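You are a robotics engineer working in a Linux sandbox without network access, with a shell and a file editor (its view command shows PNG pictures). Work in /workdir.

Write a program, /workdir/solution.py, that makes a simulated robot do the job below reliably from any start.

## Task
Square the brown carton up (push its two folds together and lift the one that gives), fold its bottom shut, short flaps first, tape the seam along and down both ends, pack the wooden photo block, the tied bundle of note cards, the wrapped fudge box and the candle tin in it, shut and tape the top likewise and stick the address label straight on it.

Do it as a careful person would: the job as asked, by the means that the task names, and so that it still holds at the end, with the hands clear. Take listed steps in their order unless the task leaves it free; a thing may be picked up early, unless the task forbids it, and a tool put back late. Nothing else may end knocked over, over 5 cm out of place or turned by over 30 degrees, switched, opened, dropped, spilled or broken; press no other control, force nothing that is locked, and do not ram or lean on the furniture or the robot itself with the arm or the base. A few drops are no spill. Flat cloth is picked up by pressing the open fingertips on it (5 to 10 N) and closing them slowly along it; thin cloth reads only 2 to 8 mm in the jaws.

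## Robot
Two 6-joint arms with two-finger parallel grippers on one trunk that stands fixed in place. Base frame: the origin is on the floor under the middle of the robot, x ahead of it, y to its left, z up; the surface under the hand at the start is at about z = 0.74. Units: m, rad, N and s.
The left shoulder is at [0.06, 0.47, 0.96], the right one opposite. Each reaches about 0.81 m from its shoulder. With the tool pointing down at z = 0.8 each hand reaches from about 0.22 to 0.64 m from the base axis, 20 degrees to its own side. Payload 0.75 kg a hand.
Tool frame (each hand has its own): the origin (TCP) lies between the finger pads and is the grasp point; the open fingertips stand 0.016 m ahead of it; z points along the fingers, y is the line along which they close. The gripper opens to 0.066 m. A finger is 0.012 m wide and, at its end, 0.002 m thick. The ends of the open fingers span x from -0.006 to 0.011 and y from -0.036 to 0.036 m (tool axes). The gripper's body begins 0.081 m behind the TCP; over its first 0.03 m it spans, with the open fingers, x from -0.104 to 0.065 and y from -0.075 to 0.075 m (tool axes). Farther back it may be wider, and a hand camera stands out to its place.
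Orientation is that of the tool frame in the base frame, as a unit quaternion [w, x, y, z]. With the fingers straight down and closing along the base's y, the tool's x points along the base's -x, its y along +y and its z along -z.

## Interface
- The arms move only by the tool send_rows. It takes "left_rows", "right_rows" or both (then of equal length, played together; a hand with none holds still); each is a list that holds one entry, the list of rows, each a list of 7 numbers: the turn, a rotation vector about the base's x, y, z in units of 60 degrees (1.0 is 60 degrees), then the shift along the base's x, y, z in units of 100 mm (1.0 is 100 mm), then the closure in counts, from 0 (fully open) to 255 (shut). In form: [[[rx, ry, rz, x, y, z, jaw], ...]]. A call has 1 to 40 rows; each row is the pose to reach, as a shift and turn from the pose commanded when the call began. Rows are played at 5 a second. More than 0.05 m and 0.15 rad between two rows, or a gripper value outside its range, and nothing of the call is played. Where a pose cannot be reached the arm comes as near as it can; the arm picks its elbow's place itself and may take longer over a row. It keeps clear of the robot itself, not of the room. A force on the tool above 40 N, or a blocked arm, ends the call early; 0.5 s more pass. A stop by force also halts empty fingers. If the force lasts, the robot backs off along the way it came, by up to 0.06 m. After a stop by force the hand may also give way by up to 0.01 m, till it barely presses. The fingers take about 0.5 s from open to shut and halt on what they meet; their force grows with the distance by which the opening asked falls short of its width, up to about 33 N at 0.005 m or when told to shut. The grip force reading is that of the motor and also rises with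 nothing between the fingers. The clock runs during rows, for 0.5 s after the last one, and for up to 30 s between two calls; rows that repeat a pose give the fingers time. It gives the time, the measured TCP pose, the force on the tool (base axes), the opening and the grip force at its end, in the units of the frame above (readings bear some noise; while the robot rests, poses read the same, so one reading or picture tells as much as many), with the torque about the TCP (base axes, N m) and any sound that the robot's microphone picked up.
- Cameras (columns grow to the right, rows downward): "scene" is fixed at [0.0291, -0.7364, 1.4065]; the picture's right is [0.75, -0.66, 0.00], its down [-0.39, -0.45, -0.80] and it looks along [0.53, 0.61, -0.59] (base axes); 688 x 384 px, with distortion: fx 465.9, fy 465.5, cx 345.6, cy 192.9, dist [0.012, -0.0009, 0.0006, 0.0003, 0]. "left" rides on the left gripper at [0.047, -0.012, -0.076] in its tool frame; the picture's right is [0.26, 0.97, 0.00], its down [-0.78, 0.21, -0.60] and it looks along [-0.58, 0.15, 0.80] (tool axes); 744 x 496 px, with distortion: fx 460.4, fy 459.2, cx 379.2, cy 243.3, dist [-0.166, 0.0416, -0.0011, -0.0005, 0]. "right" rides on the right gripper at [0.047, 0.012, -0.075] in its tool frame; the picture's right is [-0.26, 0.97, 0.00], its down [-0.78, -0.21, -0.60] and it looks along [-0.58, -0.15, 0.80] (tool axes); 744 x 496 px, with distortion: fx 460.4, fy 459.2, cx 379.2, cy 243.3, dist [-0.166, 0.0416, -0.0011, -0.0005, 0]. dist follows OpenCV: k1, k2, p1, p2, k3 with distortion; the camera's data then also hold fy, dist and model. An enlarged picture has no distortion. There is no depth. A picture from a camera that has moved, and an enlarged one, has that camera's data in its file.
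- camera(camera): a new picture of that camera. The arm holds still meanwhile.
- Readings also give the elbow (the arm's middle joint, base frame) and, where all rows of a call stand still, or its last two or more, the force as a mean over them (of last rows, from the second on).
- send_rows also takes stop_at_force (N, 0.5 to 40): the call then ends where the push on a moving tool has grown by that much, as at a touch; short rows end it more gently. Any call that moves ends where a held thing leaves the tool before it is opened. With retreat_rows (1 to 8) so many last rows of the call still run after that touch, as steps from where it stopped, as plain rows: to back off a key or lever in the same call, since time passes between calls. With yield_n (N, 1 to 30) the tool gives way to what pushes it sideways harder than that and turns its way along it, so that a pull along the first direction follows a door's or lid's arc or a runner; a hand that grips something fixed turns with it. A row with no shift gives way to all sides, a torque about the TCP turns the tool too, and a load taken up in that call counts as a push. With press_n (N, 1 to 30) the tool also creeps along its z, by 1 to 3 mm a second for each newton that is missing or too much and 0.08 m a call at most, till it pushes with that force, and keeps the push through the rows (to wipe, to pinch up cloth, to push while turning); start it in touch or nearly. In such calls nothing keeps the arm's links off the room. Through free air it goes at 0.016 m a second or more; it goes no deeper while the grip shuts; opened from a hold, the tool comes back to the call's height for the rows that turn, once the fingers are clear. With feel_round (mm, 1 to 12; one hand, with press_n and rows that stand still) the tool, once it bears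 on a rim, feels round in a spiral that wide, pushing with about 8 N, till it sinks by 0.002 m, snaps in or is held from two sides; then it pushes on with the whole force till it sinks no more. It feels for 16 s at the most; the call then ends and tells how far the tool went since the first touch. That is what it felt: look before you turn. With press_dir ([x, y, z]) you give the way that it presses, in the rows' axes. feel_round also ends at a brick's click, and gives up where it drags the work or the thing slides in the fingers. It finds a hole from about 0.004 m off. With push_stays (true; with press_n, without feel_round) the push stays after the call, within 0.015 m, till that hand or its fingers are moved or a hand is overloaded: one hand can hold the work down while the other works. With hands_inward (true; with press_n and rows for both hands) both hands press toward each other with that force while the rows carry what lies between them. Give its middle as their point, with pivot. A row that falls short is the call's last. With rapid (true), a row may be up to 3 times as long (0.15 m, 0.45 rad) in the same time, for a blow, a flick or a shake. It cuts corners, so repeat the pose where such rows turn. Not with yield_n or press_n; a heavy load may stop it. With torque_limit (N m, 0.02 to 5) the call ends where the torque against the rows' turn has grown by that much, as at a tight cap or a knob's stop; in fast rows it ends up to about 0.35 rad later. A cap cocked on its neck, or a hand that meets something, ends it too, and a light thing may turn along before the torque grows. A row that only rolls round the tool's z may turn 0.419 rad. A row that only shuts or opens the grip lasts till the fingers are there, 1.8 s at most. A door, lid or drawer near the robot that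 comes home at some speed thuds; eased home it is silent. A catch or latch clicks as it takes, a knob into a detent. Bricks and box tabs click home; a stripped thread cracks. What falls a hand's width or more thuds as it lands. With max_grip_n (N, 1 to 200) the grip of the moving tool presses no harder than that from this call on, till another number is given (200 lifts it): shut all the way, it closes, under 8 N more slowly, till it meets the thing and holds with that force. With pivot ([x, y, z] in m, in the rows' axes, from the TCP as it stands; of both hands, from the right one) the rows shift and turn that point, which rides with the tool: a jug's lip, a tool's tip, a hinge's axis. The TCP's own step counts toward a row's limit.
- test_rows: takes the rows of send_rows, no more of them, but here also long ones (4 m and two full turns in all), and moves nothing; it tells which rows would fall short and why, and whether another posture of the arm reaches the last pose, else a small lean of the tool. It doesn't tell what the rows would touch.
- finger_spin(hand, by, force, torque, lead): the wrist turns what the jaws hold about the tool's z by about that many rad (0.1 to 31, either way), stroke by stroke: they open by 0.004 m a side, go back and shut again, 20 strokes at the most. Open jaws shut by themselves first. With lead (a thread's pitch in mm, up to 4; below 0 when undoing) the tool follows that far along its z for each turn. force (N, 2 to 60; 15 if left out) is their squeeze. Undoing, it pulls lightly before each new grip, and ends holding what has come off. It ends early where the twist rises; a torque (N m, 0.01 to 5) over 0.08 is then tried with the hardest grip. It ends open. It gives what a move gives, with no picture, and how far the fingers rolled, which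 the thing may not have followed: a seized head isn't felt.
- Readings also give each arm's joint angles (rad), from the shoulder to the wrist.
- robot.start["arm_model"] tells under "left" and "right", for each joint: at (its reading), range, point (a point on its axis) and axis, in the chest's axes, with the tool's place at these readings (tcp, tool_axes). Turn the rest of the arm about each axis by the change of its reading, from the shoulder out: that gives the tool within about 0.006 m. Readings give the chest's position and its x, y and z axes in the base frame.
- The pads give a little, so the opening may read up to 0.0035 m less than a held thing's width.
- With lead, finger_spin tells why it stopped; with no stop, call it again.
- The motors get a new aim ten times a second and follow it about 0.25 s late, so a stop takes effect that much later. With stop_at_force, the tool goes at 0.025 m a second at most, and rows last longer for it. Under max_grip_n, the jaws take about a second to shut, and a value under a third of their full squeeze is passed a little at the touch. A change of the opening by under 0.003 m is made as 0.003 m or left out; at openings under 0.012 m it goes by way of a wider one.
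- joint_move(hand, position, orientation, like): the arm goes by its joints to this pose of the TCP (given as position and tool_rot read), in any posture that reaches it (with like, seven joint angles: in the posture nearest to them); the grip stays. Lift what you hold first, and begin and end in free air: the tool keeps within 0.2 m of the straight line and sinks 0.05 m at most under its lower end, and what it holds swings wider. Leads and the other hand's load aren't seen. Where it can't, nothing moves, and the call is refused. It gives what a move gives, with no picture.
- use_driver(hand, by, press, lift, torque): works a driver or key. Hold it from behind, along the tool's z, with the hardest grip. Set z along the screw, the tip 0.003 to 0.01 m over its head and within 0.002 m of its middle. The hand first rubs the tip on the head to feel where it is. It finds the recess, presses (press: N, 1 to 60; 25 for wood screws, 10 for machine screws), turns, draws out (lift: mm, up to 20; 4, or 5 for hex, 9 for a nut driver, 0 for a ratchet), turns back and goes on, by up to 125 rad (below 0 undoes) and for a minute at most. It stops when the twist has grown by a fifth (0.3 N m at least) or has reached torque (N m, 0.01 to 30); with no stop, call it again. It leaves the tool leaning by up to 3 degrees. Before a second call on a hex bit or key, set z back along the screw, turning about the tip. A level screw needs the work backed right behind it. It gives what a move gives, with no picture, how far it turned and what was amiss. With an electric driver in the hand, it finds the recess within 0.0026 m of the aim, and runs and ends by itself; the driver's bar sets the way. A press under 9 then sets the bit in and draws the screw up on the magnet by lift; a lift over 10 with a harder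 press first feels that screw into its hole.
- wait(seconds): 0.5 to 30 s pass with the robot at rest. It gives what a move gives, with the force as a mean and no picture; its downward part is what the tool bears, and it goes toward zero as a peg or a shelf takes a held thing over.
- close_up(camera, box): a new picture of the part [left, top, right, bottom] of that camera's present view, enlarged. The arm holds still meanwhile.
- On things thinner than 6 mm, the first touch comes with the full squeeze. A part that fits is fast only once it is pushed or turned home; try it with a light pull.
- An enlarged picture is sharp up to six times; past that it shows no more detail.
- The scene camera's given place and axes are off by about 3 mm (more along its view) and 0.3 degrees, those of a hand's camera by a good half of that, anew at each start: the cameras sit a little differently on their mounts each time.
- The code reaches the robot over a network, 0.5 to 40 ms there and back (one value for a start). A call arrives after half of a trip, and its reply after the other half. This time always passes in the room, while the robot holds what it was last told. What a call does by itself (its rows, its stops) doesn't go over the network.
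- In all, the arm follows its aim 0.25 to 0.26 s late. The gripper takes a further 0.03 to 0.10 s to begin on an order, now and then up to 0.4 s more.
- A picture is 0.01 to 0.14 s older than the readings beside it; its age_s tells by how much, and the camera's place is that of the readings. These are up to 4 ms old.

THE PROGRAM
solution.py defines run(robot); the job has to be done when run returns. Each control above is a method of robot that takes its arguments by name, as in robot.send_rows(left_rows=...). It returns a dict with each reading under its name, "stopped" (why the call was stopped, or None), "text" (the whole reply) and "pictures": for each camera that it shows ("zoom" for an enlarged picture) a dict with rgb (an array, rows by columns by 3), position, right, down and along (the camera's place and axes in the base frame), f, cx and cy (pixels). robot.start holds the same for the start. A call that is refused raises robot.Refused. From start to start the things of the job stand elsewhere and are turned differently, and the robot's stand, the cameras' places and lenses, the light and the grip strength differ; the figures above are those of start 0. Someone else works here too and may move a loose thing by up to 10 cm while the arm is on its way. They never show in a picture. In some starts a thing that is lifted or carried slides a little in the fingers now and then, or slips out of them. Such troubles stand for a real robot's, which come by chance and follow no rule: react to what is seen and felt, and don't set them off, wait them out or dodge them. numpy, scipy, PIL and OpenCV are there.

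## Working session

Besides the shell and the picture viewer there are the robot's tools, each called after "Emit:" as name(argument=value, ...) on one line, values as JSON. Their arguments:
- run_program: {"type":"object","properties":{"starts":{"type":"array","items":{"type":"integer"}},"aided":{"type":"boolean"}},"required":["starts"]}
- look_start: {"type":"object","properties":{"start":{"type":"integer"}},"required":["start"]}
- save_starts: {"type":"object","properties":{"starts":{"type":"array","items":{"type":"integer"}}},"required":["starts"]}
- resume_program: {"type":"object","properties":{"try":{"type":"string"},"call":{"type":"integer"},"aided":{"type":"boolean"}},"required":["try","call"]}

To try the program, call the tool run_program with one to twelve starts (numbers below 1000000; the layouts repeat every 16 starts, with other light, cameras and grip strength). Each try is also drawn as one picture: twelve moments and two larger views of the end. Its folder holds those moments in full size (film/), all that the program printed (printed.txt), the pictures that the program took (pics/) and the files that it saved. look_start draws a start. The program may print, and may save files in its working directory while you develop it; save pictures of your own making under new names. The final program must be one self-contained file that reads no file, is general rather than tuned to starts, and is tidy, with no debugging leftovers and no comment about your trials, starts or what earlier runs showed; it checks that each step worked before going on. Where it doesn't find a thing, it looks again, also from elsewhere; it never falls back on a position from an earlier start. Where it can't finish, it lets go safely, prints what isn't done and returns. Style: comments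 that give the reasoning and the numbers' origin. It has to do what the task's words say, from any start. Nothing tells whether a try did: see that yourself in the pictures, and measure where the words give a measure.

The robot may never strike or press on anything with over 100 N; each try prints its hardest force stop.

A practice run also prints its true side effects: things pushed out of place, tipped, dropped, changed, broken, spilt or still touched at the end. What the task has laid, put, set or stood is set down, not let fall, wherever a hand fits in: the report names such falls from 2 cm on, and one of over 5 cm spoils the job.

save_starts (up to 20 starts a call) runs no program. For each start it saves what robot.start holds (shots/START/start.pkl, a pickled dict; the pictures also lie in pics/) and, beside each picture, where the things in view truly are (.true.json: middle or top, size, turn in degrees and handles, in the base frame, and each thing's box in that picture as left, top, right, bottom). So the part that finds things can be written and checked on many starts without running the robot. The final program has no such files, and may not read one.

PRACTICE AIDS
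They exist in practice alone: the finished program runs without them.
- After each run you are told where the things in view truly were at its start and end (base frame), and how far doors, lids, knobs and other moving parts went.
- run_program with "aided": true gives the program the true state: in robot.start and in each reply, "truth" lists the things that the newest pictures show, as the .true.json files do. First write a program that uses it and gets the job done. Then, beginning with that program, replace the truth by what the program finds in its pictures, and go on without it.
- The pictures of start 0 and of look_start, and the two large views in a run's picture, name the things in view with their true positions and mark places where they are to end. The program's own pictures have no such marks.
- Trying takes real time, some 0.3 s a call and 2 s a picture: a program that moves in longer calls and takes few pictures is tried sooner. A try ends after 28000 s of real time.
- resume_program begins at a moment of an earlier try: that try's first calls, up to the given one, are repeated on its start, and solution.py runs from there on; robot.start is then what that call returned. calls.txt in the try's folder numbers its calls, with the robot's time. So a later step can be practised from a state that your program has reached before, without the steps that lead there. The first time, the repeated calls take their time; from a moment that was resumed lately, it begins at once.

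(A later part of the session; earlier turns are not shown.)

Emit:
run_program(starts=[67,76,78,79,64,73,65,69,71,72,75,77], aided=true)

```text
start 67: the program ran to its end; ended at 1763 s after 745 calls; force stops 0; side effects: none; picture: runs/101_start67/film.png
truly, at the start (base frame, m): brown carton middle [0.33, -0.244, 0.742], turned -85.0 degrees; wooden photo block middle [0.36, -0.028, 0.752], turned -15.0 degrees; brown carton inside top [0.288, -0.248, 0.813], turned -85.0 degrees; tied bundle of note cards middle [0.475, -0.039, 0.75], turned -48.0 degrees; wrapped fudge box middle [0.324, 0.067, 0.757], turned 96.0 degrees; candle tin middle [0.424, 0.082, 0.757], turned 16.0 degrees; address label middle [0.578, -0.054, 0.815], turned -99.0 degrees; brown carton back wall middle [0.342, -0.384, 0.751], turned to 178.0 degrees (shut 90.0, open 0.0); brown carton back top flap middle [0.425, -0.377, 0.751], turned to 0.0 degrees (shut 90.0, open 0.0); brown carton right wall middle [0.344, -0.414, 0.744], turned to 2.0 degrees (shut 90.0, open 0.0); brown carton right top flap middle [0.424, -0.407, 0.744], turned to -0.0 degrees (shut 90.0, open 0.0); brown carton back bottom flap middle [0.258, -0.391, 0.751], turned to 0.0 degrees (shut 90.0, open 0.0); brown carton right bottom flap middle [0.265, -0.421, 0.744], turned to -0.0 degrees (shut 90.0, open 0.0); brown carton front top flap middle [0.413, -0.237, 0.742], turned to 0.0 degrees (shut 90.0, open 0.0); brown carton left wall middle [0.327, -0.214, 0.748], turned to 2.0 degrees (shut 90.0, open 0.0); brown carton left top flap middle [0.407, -0.208, 0.748], turned to 0.0 degrees (shut 90.0, open 0.0)
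truly, at the end (base frame, m): brown carton middle [0.407, -0.053, 0.79], turned -47.0 degrees; tied bundle of note cards middle [0.403, -0.154, 0.757], turned -46.0 degrees; wrapped fudge box middle [0.375, -0.082, 0.76], turned 133.0 degrees; candle tin middle [0.326, -0.129, 0.761], turned -31.0 degrees; address label middle [0.578, -0.054, 0.815], turned -99.0 degrees; red tape gun middle [0.528, -0.698, 0.769], turned 0.0 degrees; cardboard base middle [0.3, -0.953, 0.745], turned 86.0 degrees; carton leaflet middle [0.722, -0.365, 0.873], turned -91.0 degrees
truly, parts that move: brown carton back wall turns from 90 (shut) to 0 (open) degrees: 178 at the start, 47 to 178 on the way, 89.5 at the end; brown carton back top flap turns from 90 (shut) to 0 (open) degrees: 0 at the start, -104.6 to 90.3 on the way, 46.7 at the end; brown carton right wall turns from 90 (shut) to 0 (open) degrees: 2 at the start, 2 to 133 on the way, 90.5 at the end; brown carton right top flap turns from 90 (shut) to 0 (open) degrees: -0 at the start, -1.2 to 148.7 on the way, 88.6 at the end; brown carton back bottom flap turns from 90 (shut) to 0 (open) degrees: 0 at the start, 0 to 90.3 on the way, 90 at the end; brown carton right bottom flap turns from 90 (shut) to 0 (open) degrees: -0 at the start, -0.2 to 148.6 on the way, 89.7 at the end; brown carton front top flap turns from 90 (shut) to 0 (open) degrees: 0 at the start, -107.5 to 90.3 on the way, 45.5 at the end; brown carton left wall turns from 90 (shut) to 0 (open) degrees: 2 at the start, 2 to 133 on the way, 90.5 at the end

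start 76: the program ran to its end; ended at 2348 s after 944 calls; force stops 0; side effects: none; picture: runs/101_start76/film.png
truly, at the start (base frame, m): brown carton middle [0.434, -0.226, 0.742], turned -107.0 degrees; wooden photo block middle [0.323, 0.01, 0.752], turned -93.0 degrees; brown carton inside top [0.394, -0.214, 0.813], turned -107.0 degrees; tied bundle of note cards middle [0.292, -0.101, 0.75], turned 173.0 degrees; wrapped fudge box middle [0.458, -0.004, 0.757], turned -145.0 degrees; candle tin middle [0.374, 0.105, 0.757], turned -63.0 degrees; address label middle [0.592, 0.036, 0.815], turned -67.0 degrees; brown carton back wall middle [0.394, -0.36, 0.751], turned to 178.0 degrees (shut 90.0, open 0.0); brown carton back top flap middle [0.474, -0.384, 0.751], turned to 0.0 degrees (shut 90.0, open 0.0); brown carton back bottom flap middle [0.314, -0.336, 0.751], turned to 0.0 degrees (shut 90.0, open 0.0); brown carton right wall middle [0.385, -0.389, 0.744], turned to 2.0 degrees (shut 90.0, open 0.0); brown carton left wall middle [0.443, -0.197, 0.748], turned to 2.0 degrees (shut 90.0, open 0.0); brown carton right top flap middle [0.462, -0.411, 0.744], turned to -0.0 degrees (shut 90.0, open 0.0); brown carton left bottom flap middle [0.366, -0.174, 0.748], turned to 0.0 degrees (shut 90.0, open 0.0); brown carton right bottom flap middle [0.309, -0.366, 0.744], turned to -0.0 degrees (shut 90.0, open 0.0); brown carton front top flap middle [0.514, -0.25, 0.742], turned to 0.0 degrees (shut 90.0, open 0.0)
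truly, at the end (base frame, m): brown carton middle [0.384, -0.175, 0.79], turned -50.0 degrees; wrapped fudge box middle [0.355, -0.199, 0.76], turned -49.0 degrees; address label middle [0.326, -0.221, 0.84], turned -144.0 degrees; red tape gun middle [0.5, -0.61, 0.769], turned 4.0 degrees; brown carton right top flap middle [0.372, -0.273, 0.834], turned to 90.0 degrees (shut 90.0, open 0.0); brown carton back top flap middle [0.303, -0.246, 0.838], turned to 90.2 degrees (shut 90.0, open 0.0); brown carton right wall middle [0.396, -0.3, 0.79], turned to 88.7 degrees (shut 90.0, open 0.0); brown carton back wall middle [0.276, -0.269, 0.79], turned to 91.3 degrees (shut 90.0, open 0.0)
truly, parts that move: brown carton back wall turns from 90 (shut) to 0 (open) degrees: 178 at the start, 47.3 to 178 on the way, 91.3 at the end; brown carton back top flap turns from 90 (shut) to 0 (open) degrees: 0 at the start, -105 to 90.3 on the way, 90.2 at the end; brown carton back bottom flap turns from 90 (shut) to 0 (open) degrees: 0 at the start, 0 to 90.4 on the way, 90 at the end; brown carton right wall turns from 90 (shut) to 0 (open) degrees: 2 at the start, 2 to 132.7 on the way, 88.7 at the end; brown carton left wall turns from 90 (shut) to 0 (open) degrees: 2 at the start, 2 to 132.7 on the way, 88.7 at the end; brown carton right top flap turns from 90 (shut) to 0 (open) degrees: -0 at the start, -2.6 to 148.5 on the way, 90 at the end; brown carton left bottom flap turns from 90 (shut) to 0 (open) degrees: 0 at the start, 0 to 148.3 on the way, 89.7 at the end; brown carton right bottom flap turns from 90 (shut) to 0 (open) degrees: -0 at the start, -1.7 to 148.3 on the way, 89.7 at the end

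start 78: the program ran to its end; ended at 2181 s after 891 calls; force stops 0; side effects: none; picture: runs/101_start78/film.png
truly, at the start (base frame, m): brown carton middle [0.456, -0.062, 0.742], turned -79.0 degrees; wooden photo block middle [0.321, 0.079, 0.752], turned 146.0 degrees; brown carton inside top [0.415, -0.07, 0.813], turned -79.0 degrees; tied bundle of note cards middle [0.445, 0.092, 0.75], turned -95.0 degrees; wrapped fudge box middle [0.304, 0.262, 0.757], turned 26.0 degrees; candle tin middle [0.409, 0.22, 0.757], turned -83.0 degrees; address label middle [0.572, 0.182, 0.815], turned -53.0 degrees; brown carton left bottom flap middle [0.372, -0.047, 0.748], turned to 0.0 degrees (shut 90.0, open 0.0); brown carton front bottom flap middle [0.374, -0.078, 0.742], turned to 0.0 degrees (shut 90.0, open 0.0); brown carton left wall middle [0.451, -0.033, 0.748], turned to 2.0 degrees (shut 90.0, open 0.0); brown carton back bottom flap middle [0.4, -0.215, 0.751], turned to 0.0 degrees (shut 90.0, open 0.0); brown carton back wall middle [0.482, -0.2, 0.751], turned to 178.0 degrees (shut 90.0, open 0.0); brown carton right bottom flap middle [0.409, -0.244, 0.744], turned to -0.0 degrees (shut 90.0, open 0.0); brown carton left top flap middle [0.529, -0.018, 0.748], turned to 0.0 degrees (shut 90.0, open 0.0); brown carton front top flap middle [0.539, -0.047, 0.742], turned to 0.0 degrees (shut 90.0, open 0.0); brown carton right wall middle [0.488, -0.23, 0.744], turned to 2.0 degrees (shut 90.0, open 0.0)
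truly, at the end (base frame, m): brown carton middle [0.403, -0.172, 0.79], turned -85.0 degrees; address label middle [0.328, -0.176, 0.84], turned -178.0 degrees; red tape gun middle [0.436, -0.476, 0.769], turned 9.0 degrees; brown carton right wall middle [0.341, -0.28, 0.79], turned to 90.5 degrees (shut 90.0, open 0.0); brown carton right top flap middle [0.338, -0.244, 0.834], turned to 90.0 degrees (shut 90.0, open 0.0); cardboard base middle [0.491, -0.781, 0.745], turned 58.0 degrees
truly, parts that move: brown carton left bottom flap turns from 90 (shut) to 0 (open) degrees: 0 at the start, 0 to 147.9 on the way, 89.7 at the end; brown carton front bottom flap turns from 90 (shut) to 0 (open) degrees: 0 at the start, 0 to 90.3 on the way, 90 at the end; brown carton left wall turns from 90 (shut) to 0 (open) degrees: 2 at the start, 2 to 131.2 on the way, 90.5 at the end; brown carton back bottom flap turns from 90 (shut) to 0 (open) degrees: 0 at the start, 0 to 90.3 on the way, 90 at the end; brown carton back wall turns from 90 (shut) to 0 (open) degrees: 178 at the start, 48.8 to 178 on the way, 89.5 at the end; brown carton right bottom flap turns from 90 (shut) to 0 (open) degrees: -0 at the start, -0.1 to 148.9 on the way, 89.7 at the end; brown carton left top flap turns from 90 (shut) to 0 (open) degrees: 0 at the start, 0 to 148.7 on the way, 90 at the end; brown carton front top flap turns from 90 (shut) to 0 (open) degrees: 0 at the start, -106.7 to 90.4 on the way, 90.3 at the end

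start 79: the program ran to its end; ended at 2102 s after 857 calls; force stops 0; side effects: none; picture: runs/101_start79/film.png
truly, at the start (base frame, m): brown carton middle [0.412, -0.117, 0.742], turned -108.0 degrees; wooden photo block middle [0.334, 0.068, 0.752], turned -99.0 degrees; brown carton inside top [0.372, -0.103, 0.813], turned -108.0 degrees; tied bundle of note cards middle [0.471, 0.064, 0.75], turned -57.0 degrees; wrapped fudge box middle [0.403, 0.172, 0.757], turned 76.0 degrees; candle tin middle [0.489, 0.232, 0.757], turned 77.0 degrees; address label middle [0.593, 0.147, 0.815], turned -115.0 degrees; brown carton left bottom flap middle [0.345, -0.063, 0.748], turned to 0.0 degrees (shut 90.0, open 0.0); brown carton front bottom flap middle [0.332, -0.09, 0.742], turned to 0.0 degrees (shut 90.0, open 0.0); brown carton back bottom flap middle [0.288, -0.223, 0.751], turned to 0.0 degrees (shut 90.0, open 0.0); brown carton left wall middle [0.421, -0.088, 0.748], turned to 2.0 degrees (shut 90.0, open 0.0); brown carton back wall middle [0.368, -0.249, 0.751], turned to 178.0 degrees (shut 90.0, open 0.0); brown carton left top flap middle [0.497, -0.113, 0.748], turned to 0.0 degrees (shut 90.0, open 0.0); brown carton front top flap middle [0.491, -0.143, 0.742], turned to 0.0 degrees (shut 90.0, open 0.0); brown carton back top flap middle [0.448, -0.276, 0.751], turned to 0.0 degrees (shut 90.0, open 0.0); label feeder middle [0.616, 0.136, 0.777], turned -115.0 degrees
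truly, at the end (base frame, m): brown carton middle [0.423, -0.041, 0.79], turned -46.0 degrees; address label middle [0.369, -0.087, 0.84], turned -138.0 degrees; red tape gun middle [0.468, -0.481, 0.769], turned 2.0 degrees; cardboard base middle [0.317, -0.806, 0.745], turned 56.0 degrees
truly, parts that move: brown carton left bottom flap turns from 90 (shut) to 0 (open) degrees: 0 at the start, 0 to 148.2 on the way, 89.7 at the end; brown carton front bottom flap turns from 90 (shut) to 0 (open) degrees: 0 at the start, 0 to 90.3 on the way, 90 at the end; brown carton back bottom flap turns from 90 (shut) to 0 (open) degrees: 0 at the start, 0 to 90.3 on the way, 90 at the end; brown carton left wall turns from 90 (shut) to 0 (open) degrees: 2 at the start, 2 to 131.1 on the way, 90.8 at the end; brown carton back wall turns from 90 (shut) to 0 (open) degrees: 178 at the start, 48.9 to 178 on the way, 89.2 at the end; brown carton left top flap turns from 90 (shut) to 0 (open) degrees: 0 at the start, 0 to 148.7 on the way, 90 at the end; brown carton front top flap turns from 90 (shut) to 0 (open) degrees: 0 at the start, -106.9 to 90.4 on the way, 90.3 at the end; brown carton back top flap turns from 90 (shut) to 0 (open) degrees: 0 at the start, -103.8 to 90.4 on the way, 90.2 at the end

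start 64: the program ran to its end; ended at 2035 s after 843 calls; force stops 0; side effects: none; picture: runs/101_start64/film.png
truly, at the start (base frame, m): brown carton middle [0.433, -0.187, 0.742], turned -98.0 degrees; wooden photo block middle [0.381, 0.142, 0.752], turned -179.0 degrees; brown carton inside top [0.391, -0.181, 0.813], turned -98.0 degrees; tied bundle of note cards middle [0.4, 0.017, 0.75], turned -112.0 degrees; wrapped fudge box middle [0.485, 0.18, 0.757], turned 86.0 degrees; candle tin middle [0.301, -0.026, 0.757], turned -81.0 degrees; address label middle [0.538, 0.02, 0.815], turned -74.0 degrees; brown carton left bottom flap middle [0.358, -0.146, 0.748], turned to 0.0 degrees (shut 90.0, open 0.0); brown carton front bottom flap middle [0.35, -0.175, 0.742], turned to 0.0 degrees (shut 90.0, open 0.0); brown carton back bottom flap middle [0.33, -0.313, 0.751], turned to 0.0 degrees (shut 90.0, open 0.0); brown carton left wall middle [0.437, -0.157, 0.748], turned to 2.0 degrees (shut 90.0, open 0.0); brown carton back wall middle [0.413, -0.325, 0.751], turned to 178.0 degrees (shut 90.0, open 0.0); brown carton right bottom flap middle [0.33, -0.344, 0.744], turned to -0.0 degrees (shut 90.0, open 0.0); label feeder middle [0.563, 0.027, 0.777], turned -74.0 degrees; brown carton right wall middle [0.409, -0.355, 0.744], turned to 2.0 degrees (shut 90.0, open 0.0); brown carton left top flap middle [0.516, -0.169, 0.748], turned to 0.0 degrees (shut 90.0, open 0.0)
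truly, at the end (base frame, m): brown carton middle [0.394, -0.23, 0.79], turned -67.0 degrees; address label middle [0.323, -0.257, 0.84], turned -159.0 degrees; brown carton right top flap middle [0.355, -0.32, 0.834], turned to 90.0 degrees (shut 90.0, open 0.0); brown carton right wall middle [0.369, -0.353, 0.79], turned to 89.5 degrees (shut 90.0, open 0.0); brown carton back top flap middle [0.296, -0.274, 0.838], turned to 90.2 degrees (shut 90.0, open 0.0); red tape gun middle [0.505, -0.596, 0.769], turned -5.0 degrees; brown carton back wall middle [0.263, -0.288, 0.79], turned to 90.5 degrees (shut 90.0, open 0.0); brown carton front top flap middle [0.362, -0.244, 0.838], turned to 90.3 degrees (shut 90.0, open 0.0); brown carton left top flap middle [0.303, -0.198, 0.834], turned to 90.0 degrees (shut 90.0, open 0.0)
truly, parts that move: brown carton left bottom flap turns from 90 (shut) to 0 (open) degrees: 0 at the start, 0 to 148.3 on the way, 89.7 at the end; brown carton front bottom flap turns from 90 (shut) to 0 (open) degrees: 0 at the start, 0 to 90.3 on the way, 90 at the end; brown carton back bottom flap turns from 90 (shut) to 0 (open) degrees: 0 at the start, 0 to 90.3 on the way, 90 at the end; brown carton left wall turns from 90 (shut) to 0 (open) degrees: 2 at the start, 2 to 132.3 on the way, 89.5 at the end; brown carton back wall turns from 90 (shut) to 0 (open) degrees: 178 at the start, 47.7 to 178 on the way, 90.5 at the end; brown carton right bottom flap turns from 90 (shut) to 0 (open) degrees: -0 at the start, -1.1 to 148.6 on the way, 89.7 at the end; brown carton right wall turns from 90 (shut) to 0 (open) degrees: 2 at the start, 2 to 132.3 on the way, 89.5 at the end; brown carton left top flap turns from 90 (shut) to 0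 (open) degrees: 0 at the start, 0 to 148.4 on the way, 90 at the end

start 73: the program ran to its end; ended at 3326 s after 1349 calls; force stops 0; side effects: none; picture: runs/101_start73/film.png
truly, at the start (base frame, m): brown carton middle [0.45, -0.098, 0.742], turned -90.0 degrees; wooden photo block middle [0.352, 0.094, 0.752], turned -87.0 degrees; brown carton inside top [0.408, -0.099, 0.813], turned -90.0 degrees; tied bundle of note cards middle [0.443, 0.13, 0.75], turned 171.0 degrees; wrapped fudge box middle [0.34, 0.182, 0.757], turned 23.0 degrees; candle tin middle [0.315, 0.275, 0.757], turned 67.0 degrees; address label middle [0.598, 0.122, 0.815], turned -73.0 degrees; brown carton left bottom flap middle [0.37, -0.069, 0.748], turned to 0.0 degrees (shut 90.0, open 0.0); brown carton front bottom flap middle [0.366, -0.099, 0.742], turned to 0.0 degrees (shut 90.0, open 0.0); brown carton back bottom flap middle [0.367, -0.239, 0.751], turned to 0.0 degrees (shut 90.0, open 0.0); brown carton left wall middle [0.45, -0.068, 0.748], turned to 2.0 degrees (shut 90.0, open 0.0); brown carton right bottom flap middle [0.372, -0.269, 0.744], turned to -0.0 degrees (shut 90.0, open 0.0); brown carton back wall middle [0.451, -0.238, 0.751], turned to 178.0 degrees (shut 90.0, open 0.0); brown carton right wall middle [0.452, -0.269, 0.744], turned to 2.0 degrees (shut 90.0, open 0.0); brown carton left top flap middle [0.53, -0.068, 0.748], turned to 0.0 degrees (shut 90.0, open 0.0); brown carton front top flap middle [0.534, -0.098, 0.742], turned to 0.0 degrees (shut 90.0, open 0.0)
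truly, at the end (base frame, m): brown carton middle [0.427, 0.039, 0.79], turned -48.0 degrees; address label middle [0.598, 0.122, 0.815], turned -73.0 degrees; brown carton right wall middle [0.441, -0.085, 0.79], turned to 89.2 degrees (shut 90.0, open 0.0); brown carton right top flap middle [0.418, -0.059, 0.834], turned to 90.0 degrees (shut 90.0, open 0.0); brown carton left wall middle [0.306, 0.067, 0.79], turned to 89.2 degrees (shut 90.0, open 0.0); brown carton left top flap middle [0.33, 0.04, 0.834], turned to 90.0 degrees (shut 90.0, open 0.0); carton leaflet middle [0.731, -0.176, 0.873], turned -90.0 degrees; brown carton back top flap middle [0.347, -0.034, 0.838], turned to 90.2 degrees (shut 90.0, open 0.0); red tape gun middle [0.544, -0.458, 0.769], turned 17.0 degrees; brown carton front top flap middle [0.4, 0.016, 0.838], turned to 90.3 degrees (shut 90.0, open 0.0); brown carton back wall middle [0.321, -0.058, 0.79], turned to 90.8 degrees (shut 90.0, open 0.0); label feeder middle [0.623, 0.13, 0.777], turned -73.0 degrees
truly, parts that move: brown carton left bottom flap turns from 90 (shut) to 0 (open) degrees: 0 at the start, 0 to 148.1 on the way, 89.7 at the end; brown carton front bottom flap turns from 90 (shut) to 0 (open) degrees: 0 at the start, 0 to 90.4 on the way, 90 at the end; brown carton back bottom flap turns from 90 (shut) to 0 (open) degrees: 0 at the start, 0 to 90.4 on the way, 90 at the end; brown carton left wall turns from 90 (shut) to 0 (open) degrees: 2 at the start, 2 to 131.4 on the way, 89.2 at the end; brown carton right bottom flap turns from 90 (shut) to 0 (open) degrees: -0 at the start, -0.8 to 149.2 on the way, 89.7 at the end; brown carton back wall turns from 90 (shut) to 0 (open) degrees: 178 at the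 start, 48.6 to 178 on the way, 90.8 at the end; brown carton right wall turns from 90 (shut) to 0 (open) degrees: 2 at the start, 2 to 131.4 on the way, 89.2 at the end; brown carton left top flap turns from 90 (shut) to 0 (open) degrees: 0 at the start, 0 to 147.3 on the way, 90 at the end

start 65: the program ran to its end; ended at 2181 s after 891 calls; force stops 0; side effects: none; picture: runs/101_start65/film.png
truly, at the start (base frame, m): brown carton middle [0.437, -0.073, 0.742], turned -117.0 degrees; wooden photo block middle [0.345, 0.162, 0.752], turned 94.0 degrees; brown carton inside top [0.4, -0.054, 0.813], turned -117.0 degrees; tied bundle of note cards middle [0.431, 0.299, 0.75], turned 155.0 degrees; wrapped fudge box middle [0.306, 0.262, 0.757], turned 103.0 degrees; candle tin middle [0.455, 0.133, 0.757], turned -135.0 degrees; address label middle [0.566, 0.227, 0.815], turned -75.0 degrees; brown carton front bottom flap middle [0.362, -0.036, 0.742], turned to 0.0 degrees (shut 90.0, open 0.0); brown carton back bottom flap middle [0.299, -0.16, 0.751], turned to 0.0 degrees (shut 90.0, open 0.0); brown carton left bottom flap middle [0.379, -0.01, 0.748], turned to 0.0 degrees (shut 90.0, open 0.0); brown carton right bottom flap middle [0.289, -0.189, 0.744], turned to -0.0 degrees (shut 90.0, open 0.0); brown carton left wall middle [0.451, -0.046, 0.748], turned to 2.0 degrees (shut 90.0, open 0.0); brown carton back wall middle [0.374, -0.198, 0.751], turned to 178.0 degrees (shut 90.0, open 0.0); brown carton right wall middle [0.36, -0.225, 0.744], turned to 2.0 degrees (shut 90.0, open 0.0); label feeder middle [0.591, 0.233, 0.777], turned -75.0 degrees; brown carton left top flap middle [0.522, -0.083, 0.748],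 turned to 0.0 degrees (shut 90.0, open 0.0)
truly, at the end (base frame, m): brown carton middle [0.402, -0.087, 0.79], turned -89.0 degrees; address label middle [0.326, -0.088, 0.84], turned -179.0 degrees; red tape gun middle [0.449, -0.41, 0.769], turned -7.0 degrees; cardboard base middle [0.484, -0.748, 0.745], turned 121.0 degrees
truly, parts that move: brown carton front bottom flap turns from 90 (shut) to 0 (open) degrees: 0 at the start, 0 to 90.3 on the way, 90 at the end; brown carton back bottom flap turns from 90 (shut) to 0 (open) degrees: 0 at the start, 0 to 90.3 on the way, 90 at the end; brown carton left bottom flap turns from 90 (shut) to 0 (open) degrees: 0 at the start, 0 to 148.1 on the way, 89.7 at the end; brown carton right bottom flap turns from 90 (shut) to 0 (open) degrees: -0 at the start, -0.7 to 147.5 on the way, 89.7 at the end; brown carton left wall turns from 90 (shut) to 0 (open) degrees: 2 at the start, 2 to 130.8 on the way, 89.2 at the end; brown carton back wall turns from 90 (shut) to 0 (open) degrees: 178 at the start, 49.2 to 178 on the way, 90.8 at the end; brown carton right wall turns from 90 (shut) to 0 (open) degrees: 2 at the start, 2 to 130.8 on the way, 89.2 at the end; brown carton left top flap turns from 90 (shut) to 0 (open) degrees: 0 at the start, 0 to 147.9 on the way, 90 at the end

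start 69: the program ran to its end; ended at 1610 s after 667 calls; force stops 0; side effects: gift candle on the floor; gift candle was dropped, not set down; picture: runs/101_start69/film.png
truly, at the start (base frame, m): brown carton middle [0.439, -0.12, 0.742], turned -111.0 degrees; wooden photo block middle [0.341, 0.11, 0.752], turned -27.0 degrees; brown carton inside top [0.4, -0.105, 0.813], turned -111.0 degrees; tied bundle of note cards middle [0.469, 0.076, 0.75], turned -93.0 degrees; wrapped fudge box middle [0.357, 0.246, 0.757], turned -118.0 degrees; candle tin middle [0.545, 0.282, 0.757], turned 92.0 degrees; address label middle [0.57, 0.135, 0.815], turned -103.0 degrees; label feeder middle [0.595, 0.129, 0.777], turned -103.0 degrees; brown carton left bottom flap middle [0.375, -0.063, 0.748], turned to 0.0 degrees (shut 90.0, open 0.0); brown carton front bottom flap middle [0.361, -0.09, 0.742], turned to 0.0 degrees (shut 90.0, open 0.0); brown carton back bottom flap middle [0.31, -0.22, 0.751], turned to 0.0 degrees (shut 90.0, open 0.0); brown carton right bottom flap middle [0.302, -0.249, 0.744], turned to -0.0 degrees (shut 90.0, open 0.0); brown carton left wall middle [0.45, -0.092, 0.748], turned to 2.0 degrees (shut 90.0, open 0.0); brown carton back wall middle [0.388, -0.25, 0.751], turned to 178.0 degrees (shut 90.0, open 0.0); brown carton right wall middle [0.377, -0.279, 0.744], turned to 2.0 degrees (shut 90.0, open 0.0); brown carton left top flap middle [0.524, -0.121, 0.748], turned to 0.0 degrees (shut 90.0, open 0.0)
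truly, at the end (base frame, m): brown carton middle [0.447, -0.222, 0.79], turned -51.0 degrees; wooden photo block middle [0.349, -0.211, 0.759], turned -51.0 degrees; tied bundle of note cards middle [0.438, -0.32, 0.757], turned -50.0 degrees; wrapped fudge box middle [0.418, -0.248, 0.761], turned 129.0 degrees; candle tin middle [0.304, -0.146, 0.017], turned 27.0 degrees; address label middle [0.57, 0.135, 0.815], turned -103.0 degrees; brown carton left top flap middle [0.328, -0.19, 0.87], turned to 0.0 degrees (shut 90.0, open 0.0); brown carton left wall middle [0.328, -0.19, 0.79], turned to 88.5 degrees (shut 90.0, open 0.0); brown carton back top flap middle [0.314, -0.335, 0.855], turned to -61.1 degrees (shut 90.0, open 0.0); brown carton left bottom flap middle [0.351, -0.217, 0.745], turned to 89.7 degrees (shut 90.0, open 0.0); brown carton front top flap middle [0.471, -0.202, 0.855], turned to -60.9 degrees (shut 90.0, open 0.0); brown carton back wall middle [0.338, -0.315, 0.79], turned to 91.5 degrees (shut 90.0, open 0.0); brown carton back bottom flap middle [0.365, -0.293, 0.742], turned to 90.0 degrees (shut 90.0, open 0.0); label feeder middle [0.595, 0.129, 0.777], turned -103.0 degrees; brown carton front bottom flap middle [0.419, -0.244, 0.742], turned to 90.1 degrees (shut 90.0, open 0.0)
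truly, parts that move: brown carton left bottom flap turns from 90 (shut) to 0 (open) degrees: 0 at the start, 0 to 148.7 on the way, 89.7 at the end; brown carton front bottom flap turns from 90 (shut) to 0 (open) degrees: 0 at the start, 0 to 90.3 on the way, 90.1 at the end; brown carton back bottom flap turns from 90 (shut) to 0 (open) degrees: 0 at the start, 0 to 90.3 on the way, 90 at the end; brown carton right bottom flap turns from 90 (shut) to 0 (open) degrees: -0 at the start, -0.3 to 147.6 on the way, 89.7 at the end; brown carton left wall turns from 90 (shut) to 0 (open) degrees: 2 at the start, 2 to 131.1 on the way, 88.5 at the end; brown carton back wall turns from 90 (shut) to 0 (open) degrees: 178 at the start, 48.9 to 178 on the way, 91.5 at the end; brown carton right wall turns from 90 (shut) to 0 (open) degrees: 2 at the start, 2 to 131.1 on the way, 88.5 at the end; brown carton left top flap turns from 90 (shut) to 0 (open) degrees: 0 at the start, 0 to 0 on the way, 0 at the end

start 71: the program ran to its end; ended at 2016 s after 827 calls; force stops 0; side effects: none; picture: runs/101_start71/film.png
truly, at the start (base frame, m): brown carton middle [0.386, -0.067, 0.742], turned -82.0 degrees; wooden photo block middle [0.324, 0.089, 0.752], turned -87.0 degrees; brown carton inside top [0.345, -0.073, 0.813], turned -82.0 degrees; tied bundle of note cards middle [0.449, 0.167, 0.75], turned -148.0 degrees; wrapped fudge box middle [0.354, 0.162, 0.757], turned -88.0 degrees; candle tin middle [0.413, 0.276, 0.757], turned 54.0 degrees; address label middle [0.611, 0.119, 0.815], turned -84.0 degrees; brown carton front bottom flap middle [0.303, -0.079, 0.742], turned to 0.0 degrees (shut 90.0, open 0.0); brown carton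 left bottom flap middle [0.303, -0.048, 0.748], turned to 0.0 degrees (shut 90.0, open 0.0); brown carton back bottom flap middle [0.324, -0.217, 0.751], turned to 0.0 degrees (shut 90.0, open 0.0); brown carton left wall middle [0.382, -0.037, 0.748], turned to 2.0 degrees (shut 90.0, open 0.0); brown carton back wall middle [0.407, -0.205, 0.751], turned to 178.0 degrees (shut 90.0, open 0.0); brown carton right bottom flap middle [0.332, -0.246, 0.744], turned to -0.0 degrees (shut 90.0, open 0.0); brown carton right wall middle [0.411, -0.235, 0.744], turned to 2.0 degrees (shut 90.0, open 0.0); brown carton left top flap middle [0.461, -0.025, 0.748], turned to 0.0 degrees (shut 90.0, open 0.0); brown carton front top flap middle [0.469, -0.054, 0.742], turned to 0.0 degrees (shut 90.0, open 0.0)
truly, at the end (base frame, m): brown carton middle [0.403, -0.171, 0.79], turned -87.0 degrees; address label middle [0.332, -0.172, 0.84], turned -177.0 degrees; red tape gun middle [0.461, -0.476, 0.769], turned -1.0 degrees; cardboard base middle [0.429, -0.746, 0.745], turned 86.0 degrees; brown carton right wall middle [0.336, -0.278, 0.79], turned to 88.3 degrees (shut 90.0, open 0.0); brown carton right top flap middle [0.333, -0.242, 0.834], turned to 90.0 degrees (shut 90.0, open 0.0)
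truly, parts that move: brown carton front bottom flap turns from 90 (shut) to 0 (open) degrees: 0 at the start, 0 to 90.3 on the way, 90 at the end; brown carton left bottom flap turns from 90 (shut) to 0 (open) degrees: 0 at the start, 0 to 148.7 on the way, 89.7 at the end; brown carton back bottom flap turns from 90 (shut) to 0 (open) degrees: 0 at the start, 0 to 90.4 on the way, 90 at the end; brown carton left wall turns from 90 (shut) to 0 (open) degrees: 2 at the start, 2 to 131.6 on the way, 88.3 at the end; brown carton back wall turns from 90 (shut) to 0 (open) degrees: 178 at the start, 48.4 to 178 on the way, 91.7 at the end; brown carton right bottom flap turns from 90 (shut) to 0 (open) degrees: -0 at the start, -0.9 to 148.7 on the way, 89.7 at the end; brown carton right wall turns from 90 (shut) to 0 (open) degrees: 2 at the start, 2 to 93.7 on the way, 88.3 at the end; brown carton left top flap turns from 90 (shut) to 0 (open) degrees: 0 at the start, 0 to 148.4 on the way, 90 at the end

start 72: the program ran to its end; ended at 1982 s after 816 calls; force stops 0; side effects: none; picture: runs/101_start72/film.png
truly, at the start (base frame, m): brown carton middle [0.483, -0.134, 0.742], turned -104.0 degrees; wooden photo block middle [0.383, 0.124, 0.752], turned -81.0 degrees; brown carton inside top [0.442, -0.123, 0.813], turned -104.0 degrees; tied bundle of note cards middle [0.551, 0.058, 0.75], turned 112.0 degrees; wrapped fudge box middle [0.33, -0.027, 0.757], turned -20.0 degrees; candle tin middle [0.491, 0.154, 0.757], turned -80.0 degrees; address label middle [0.604, 0.18, 0.815], turned -96.0 degrees; brown carton back bottom flap middle [0.367, -0.248, 0.751], turned to 0.0 degrees (shut 90.0, open 0.0); brown carton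 front bottom flap middle [0.402, -0.113, 0.742], turned to 0.0 degrees (shut 90.0, open 0.0); brown carton back wall middle [0.448, -0.269, 0.751], turned to 178.0 degrees (shut 90.0, open 0.0); brown carton left bottom flap middle [0.413, -0.085, 0.748], turned to 0.0 degrees (shut 90.0, open 0.0); brown carton left wall middle [0.491, -0.105, 0.748], turned to 2.0 degrees (shut 90.0, open 0.0); brown carton back top flap middle [0.529, -0.29, 0.751], turned to 0.0 degrees (shut 90.0, open 0.0); brown carton front top flap middle [0.564, -0.155, 0.742], turned to 0.0 degrees (shut 90.0, open 0.0); brown carton left top flap middle [0.568, -0.124, 0.748], turned to 0.0 degrees (shut 90.0, open 0.0); label feeder middle [0.629, 0.177, 0.777], turned -96.0 degrees
truly, at the end (base frame, m): brown carton middle [0.436, -0.024, 0.79], turned -48.0 degrees; address label middle [0.384, -0.07, 0.84], turned -139.0 degrees; cardboard base middle [0.443, -0.804, 0.745], turned 88.0 degrees; red tape gun middle [0.56, -0.557, 0.769], turned 11.0 degrees
truly, parts that move: brown carton back bottom flap turns from 90 (shut) to 0 (open) degrees: 0 at the start, 0 to 90.3 on the way, 90 at the end; brown carton front bottom flap turns from 90 (shut) to 0 (open) degrees: 0 at the start, 0 to 90.4 on the way, 90 at the end; brown carton back wall turns from 90 (shut) to 0 (open) degrees: 178 at the start, 48 to 178 on the way, 91.2 at the end; brown carton left bottom flap turns from 90 (shut) to 0 (open) degrees: 0 at the start, 0 to 148.6 on the way, 89.7 at the end; brown carton left wall turns from 90 (shut) to 0 (open) degrees: 2 at the start, 2 to 132 on the way, 88.8 at the end; brown carton back top flap turns from 90 (shut) to 0 (open) degrees: 0 at the start, -107.3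 to 90.4 on the way, 90.2 at the end; brown carton front top flap turns from 90 (shut) to 0 (open) degrees: 0 at the start, -107.3 to 90.3 on the way, 90.3 at the end; brown carton left top flap turns from 90 (shut) to 0 (open) degrees: 0 at the start, 0 to 148.5 on the way, 90 at the end

start 75: the program ran to its end; ended at 2076 s after 885 calls; force stops 0; side effects: none; picture: runs/101_start75/film.png
truly, at the start (base frame, m): brown carton middle [0.48, -0.063, 0.742], turned -69.0 degrees; wooden photo block middle [0.357, 0.183, 0.752], turned -88.0 degrees; brown carton inside top [0.441, -0.078, 0.813], turned -69.0 degrees; tied bundle of note cards middle [0.498, 0.123, 0.75], turned -100.0 degrees; wrapped fudge box middle [0.344, 0.267, 0.757], turned 54.0 degrees; candle tin middle [0.491, 0.306, 0.757], turned -110.0 degrees; address label middle [0.602, 0.214, 0.815], turned -98.0 degrees; brown carton left bottom flap middle [0.395, -0.064, 0.748], turned to 0.0 degrees (shut 90.0, open 0.0); brown carton front bottom flap middle [0.402, -0.093, 0.742], turned to 0.0 degrees (shut 90.0, open 0.0); brown carton left wall middle [0.469, -0.035, 0.748], turned to 2.0 degrees (shut 90.0, open 0.0); brown carton back bottom flap middle [0.452, -0.224, 0.751], turned to 0.0 degrees (shut 90.0, open 0.0); brown carton right bottom flap middle [0.466, -0.251, 0.744], turned to -0.0 degrees (shut 90.0, open 0.0); brown carton back wall middle [0.53, -0.194, 0.751], turned to 178.0 degrees (shut 90.0, open 0.0); brown carton left top flap middle [0.544, -0.007, 0.748], turned to 0.0 degrees (shut 90.0, open 0.0); brown carton front top flap middle [0.559, -0.033, 0.742], turned to 0.0 degrees (shut 90.0, open 0.0); brown carton back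 top flap middle [0.608, -0.164, 0.751], turned to 0.0 degrees (shut 90.0, open 0.0)
truly, at the end (base frame, m): brown carton middle [0.432, 0.04, 0.79], turned -48.0 degrees; tied bundle of note cards middle [0.424, -0.055, 0.757], turned -45.0 degrees; address label middle [0.378, -0.009, 0.84], turned -140.0 degrees; brown carton left top flap middle [0.337, 0.04, 0.834], turned to 90.0 degrees (shut 90.0, open 0.0); brown carton left wall middle [0.312, 0.066, 0.79], turned to 88.0 degrees (shut 90.0, open 0.0); red tape gun middle [0.507, -0.398, 0.769], turned 15.0 degrees; brown carton front top flap middle [0.405, 0.016, 0.838], turned to 90.3 degrees (shut 90.0, open 0.0)
truly, parts that move: brown carton left bottom flap turns from 90 (shut) to 0 (open) degrees: 0 at the start, 0 to 149.2 on the way, 89.7 at the end; brown carton front bottom flap turns from 90 (shut) to 0 (open) degrees: 0 at the start, 0 to 90.4 on the way, 90 at the end; brown carton left wall turns from 90 (shut) to 0 (open) degrees: 2 at the start, 2 to 129.7 on the way, 88 at the end; brown carton back bottom flap turns from 90 (shut) to 0 (open) degrees: 0 at the start, 0 to 90.3 on the way, 90 at the end; brown carton right bottom flap turns from 90 (shut) to 0 (open) degrees: -0 at the start, -0.6 to 147.7 on the way, 89.7 at the end; brown carton back wall turns from 90 (shut) to 0 (open) degrees: 178 at the start, 50.3 to 178 on the way, 92 at the end; brown carton left top flap turns from 90 (shut) to 0 (open) degrees: 0 at the start, 0 to 148.2 on the way, 90 at the end; brown carton front top flap turns from 90 (shut) to 0 (open) degrees: 0 at the start, -107.2 to 90.4 on the way, 90.3 at the end

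start 77: the program ran to its end; ended at 2256 s after 905 calls; force stops 0; side effects: none; picture: runs/101_start77/film.png
truly, at the start (base frame, m): brown carton middle [0.378, -0.13, 0.742], turned -62.0 degrees; wooden photo block middle [0.374, 0.085, 0.752], turned -7.0 degrees; brown carton inside top [0.341, -0.15, 0.813], turned -62.0 degrees; tied bundle of note cards middle [0.479, 0.071, 0.75], turned 118.0 degrees; wrapped fudge box middle [0.353, 0.208, 0.757], turned 23.0 degrees; candle tin middle [0.479, 0.173, 0.757], turned 14.0 degrees; address label middle [0.578, 0.067, 0.815], turned -92.0 degrees; brown carton left bottom flap middle [0.293, -0.141, 0.748], turned to 0.0 degrees (shut 90.0, open 0.0); brown carton left wall middle [0.364, -0.104, 0.748], turned to 2.0 degrees (shut 90.0, open 0.0); brown carton front bottom flap middle [0.304, -0.17, 0.742], turned to 0.0 degrees (shut 90.0, open 0.0); brown carton left top flap middle [0.435, -0.066, 0.748], turned to 0.0 degrees (shut 90.0, open 0.0); brown carton front top flap middle [0.452, -0.091, 0.742], turned to 0.0 degrees (shut 90.0, open 0.0); brown carton back bottom flap middle [0.369, -0.293, 0.751], turned to 0.0 degrees (shut 90.0, open 0.0); brown carton back wall middle [0.443, -0.254, 0.751], turned to 178.0 degrees (shut 90.0, open 0.0); brown carton back top flap middle [0.517, -0.215, 0.751], turned to 0.0 degrees (shut 90.0, open 0.0); label feeder middle [0.604, 0.067, 0.777], turned -92.0 degrees
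truly, at the end (base frame, m): brown carton middle [0.402, -0.172, 0.79], turned -91.0 degrees; address label middle [0.328, -0.17, 0.84], turned 179.0 degrees; red tape gun middle [0.47, -0.495, 0.769], turned 10.0 degrees; brown carton right wall middle [0.328, -0.274, 0.79], turned to 88.3 degrees (shut 90.0, open 0.0); brown carton right top flap middle [0.328, -0.238, 0.834], turned to 90.0 degrees (shut 90.0, open 0.0); cardboard base middle [0.377, -0.875, 0.745], turned 84.0 degrees
truly, parts that move: brown carton left bottom flap turns from 90 (shut) to 0 (open) degrees: 0 at the start, 0 to 148 on the way, 89.7 at the end; brown carton left wall turns from 90 (shut) to 0 (open) degrees: 2 at the start, 2 to 131.2 on the way, 88.3 at the end; brown carton front bottom flap turns from 90 (shut) to 0 (open) degrees: 0 at the start, 0 to 90.4 on the way, 90 at the end; brown carton left top flap turns from 90 (shut) to 0 (open) degrees: 0 at the start, 0 to 147.6 on the way, 90 at the end; brown carton front top flap turns from 90 (shut) to 0 (open) degrees: 0 at the start, -77.5 to 90.3 on the way, 90.3 at the end; brown carton back bottom flap turns from 90 (shut) to 0 (open) degrees: 0 at the start, 0 to 90.3 on the way, 90 at the end; brown carton back wall turns from 90 (shut) to 0 (open) degrees: 178 at the start, 48.8 to 178 on the way, 91.7 at the end; brown carton back top flap turns from 90 (shut) to 0 (open) degrees: 0 at the start, -106.1 to 90.4 on the way, 90.2 at the end
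```

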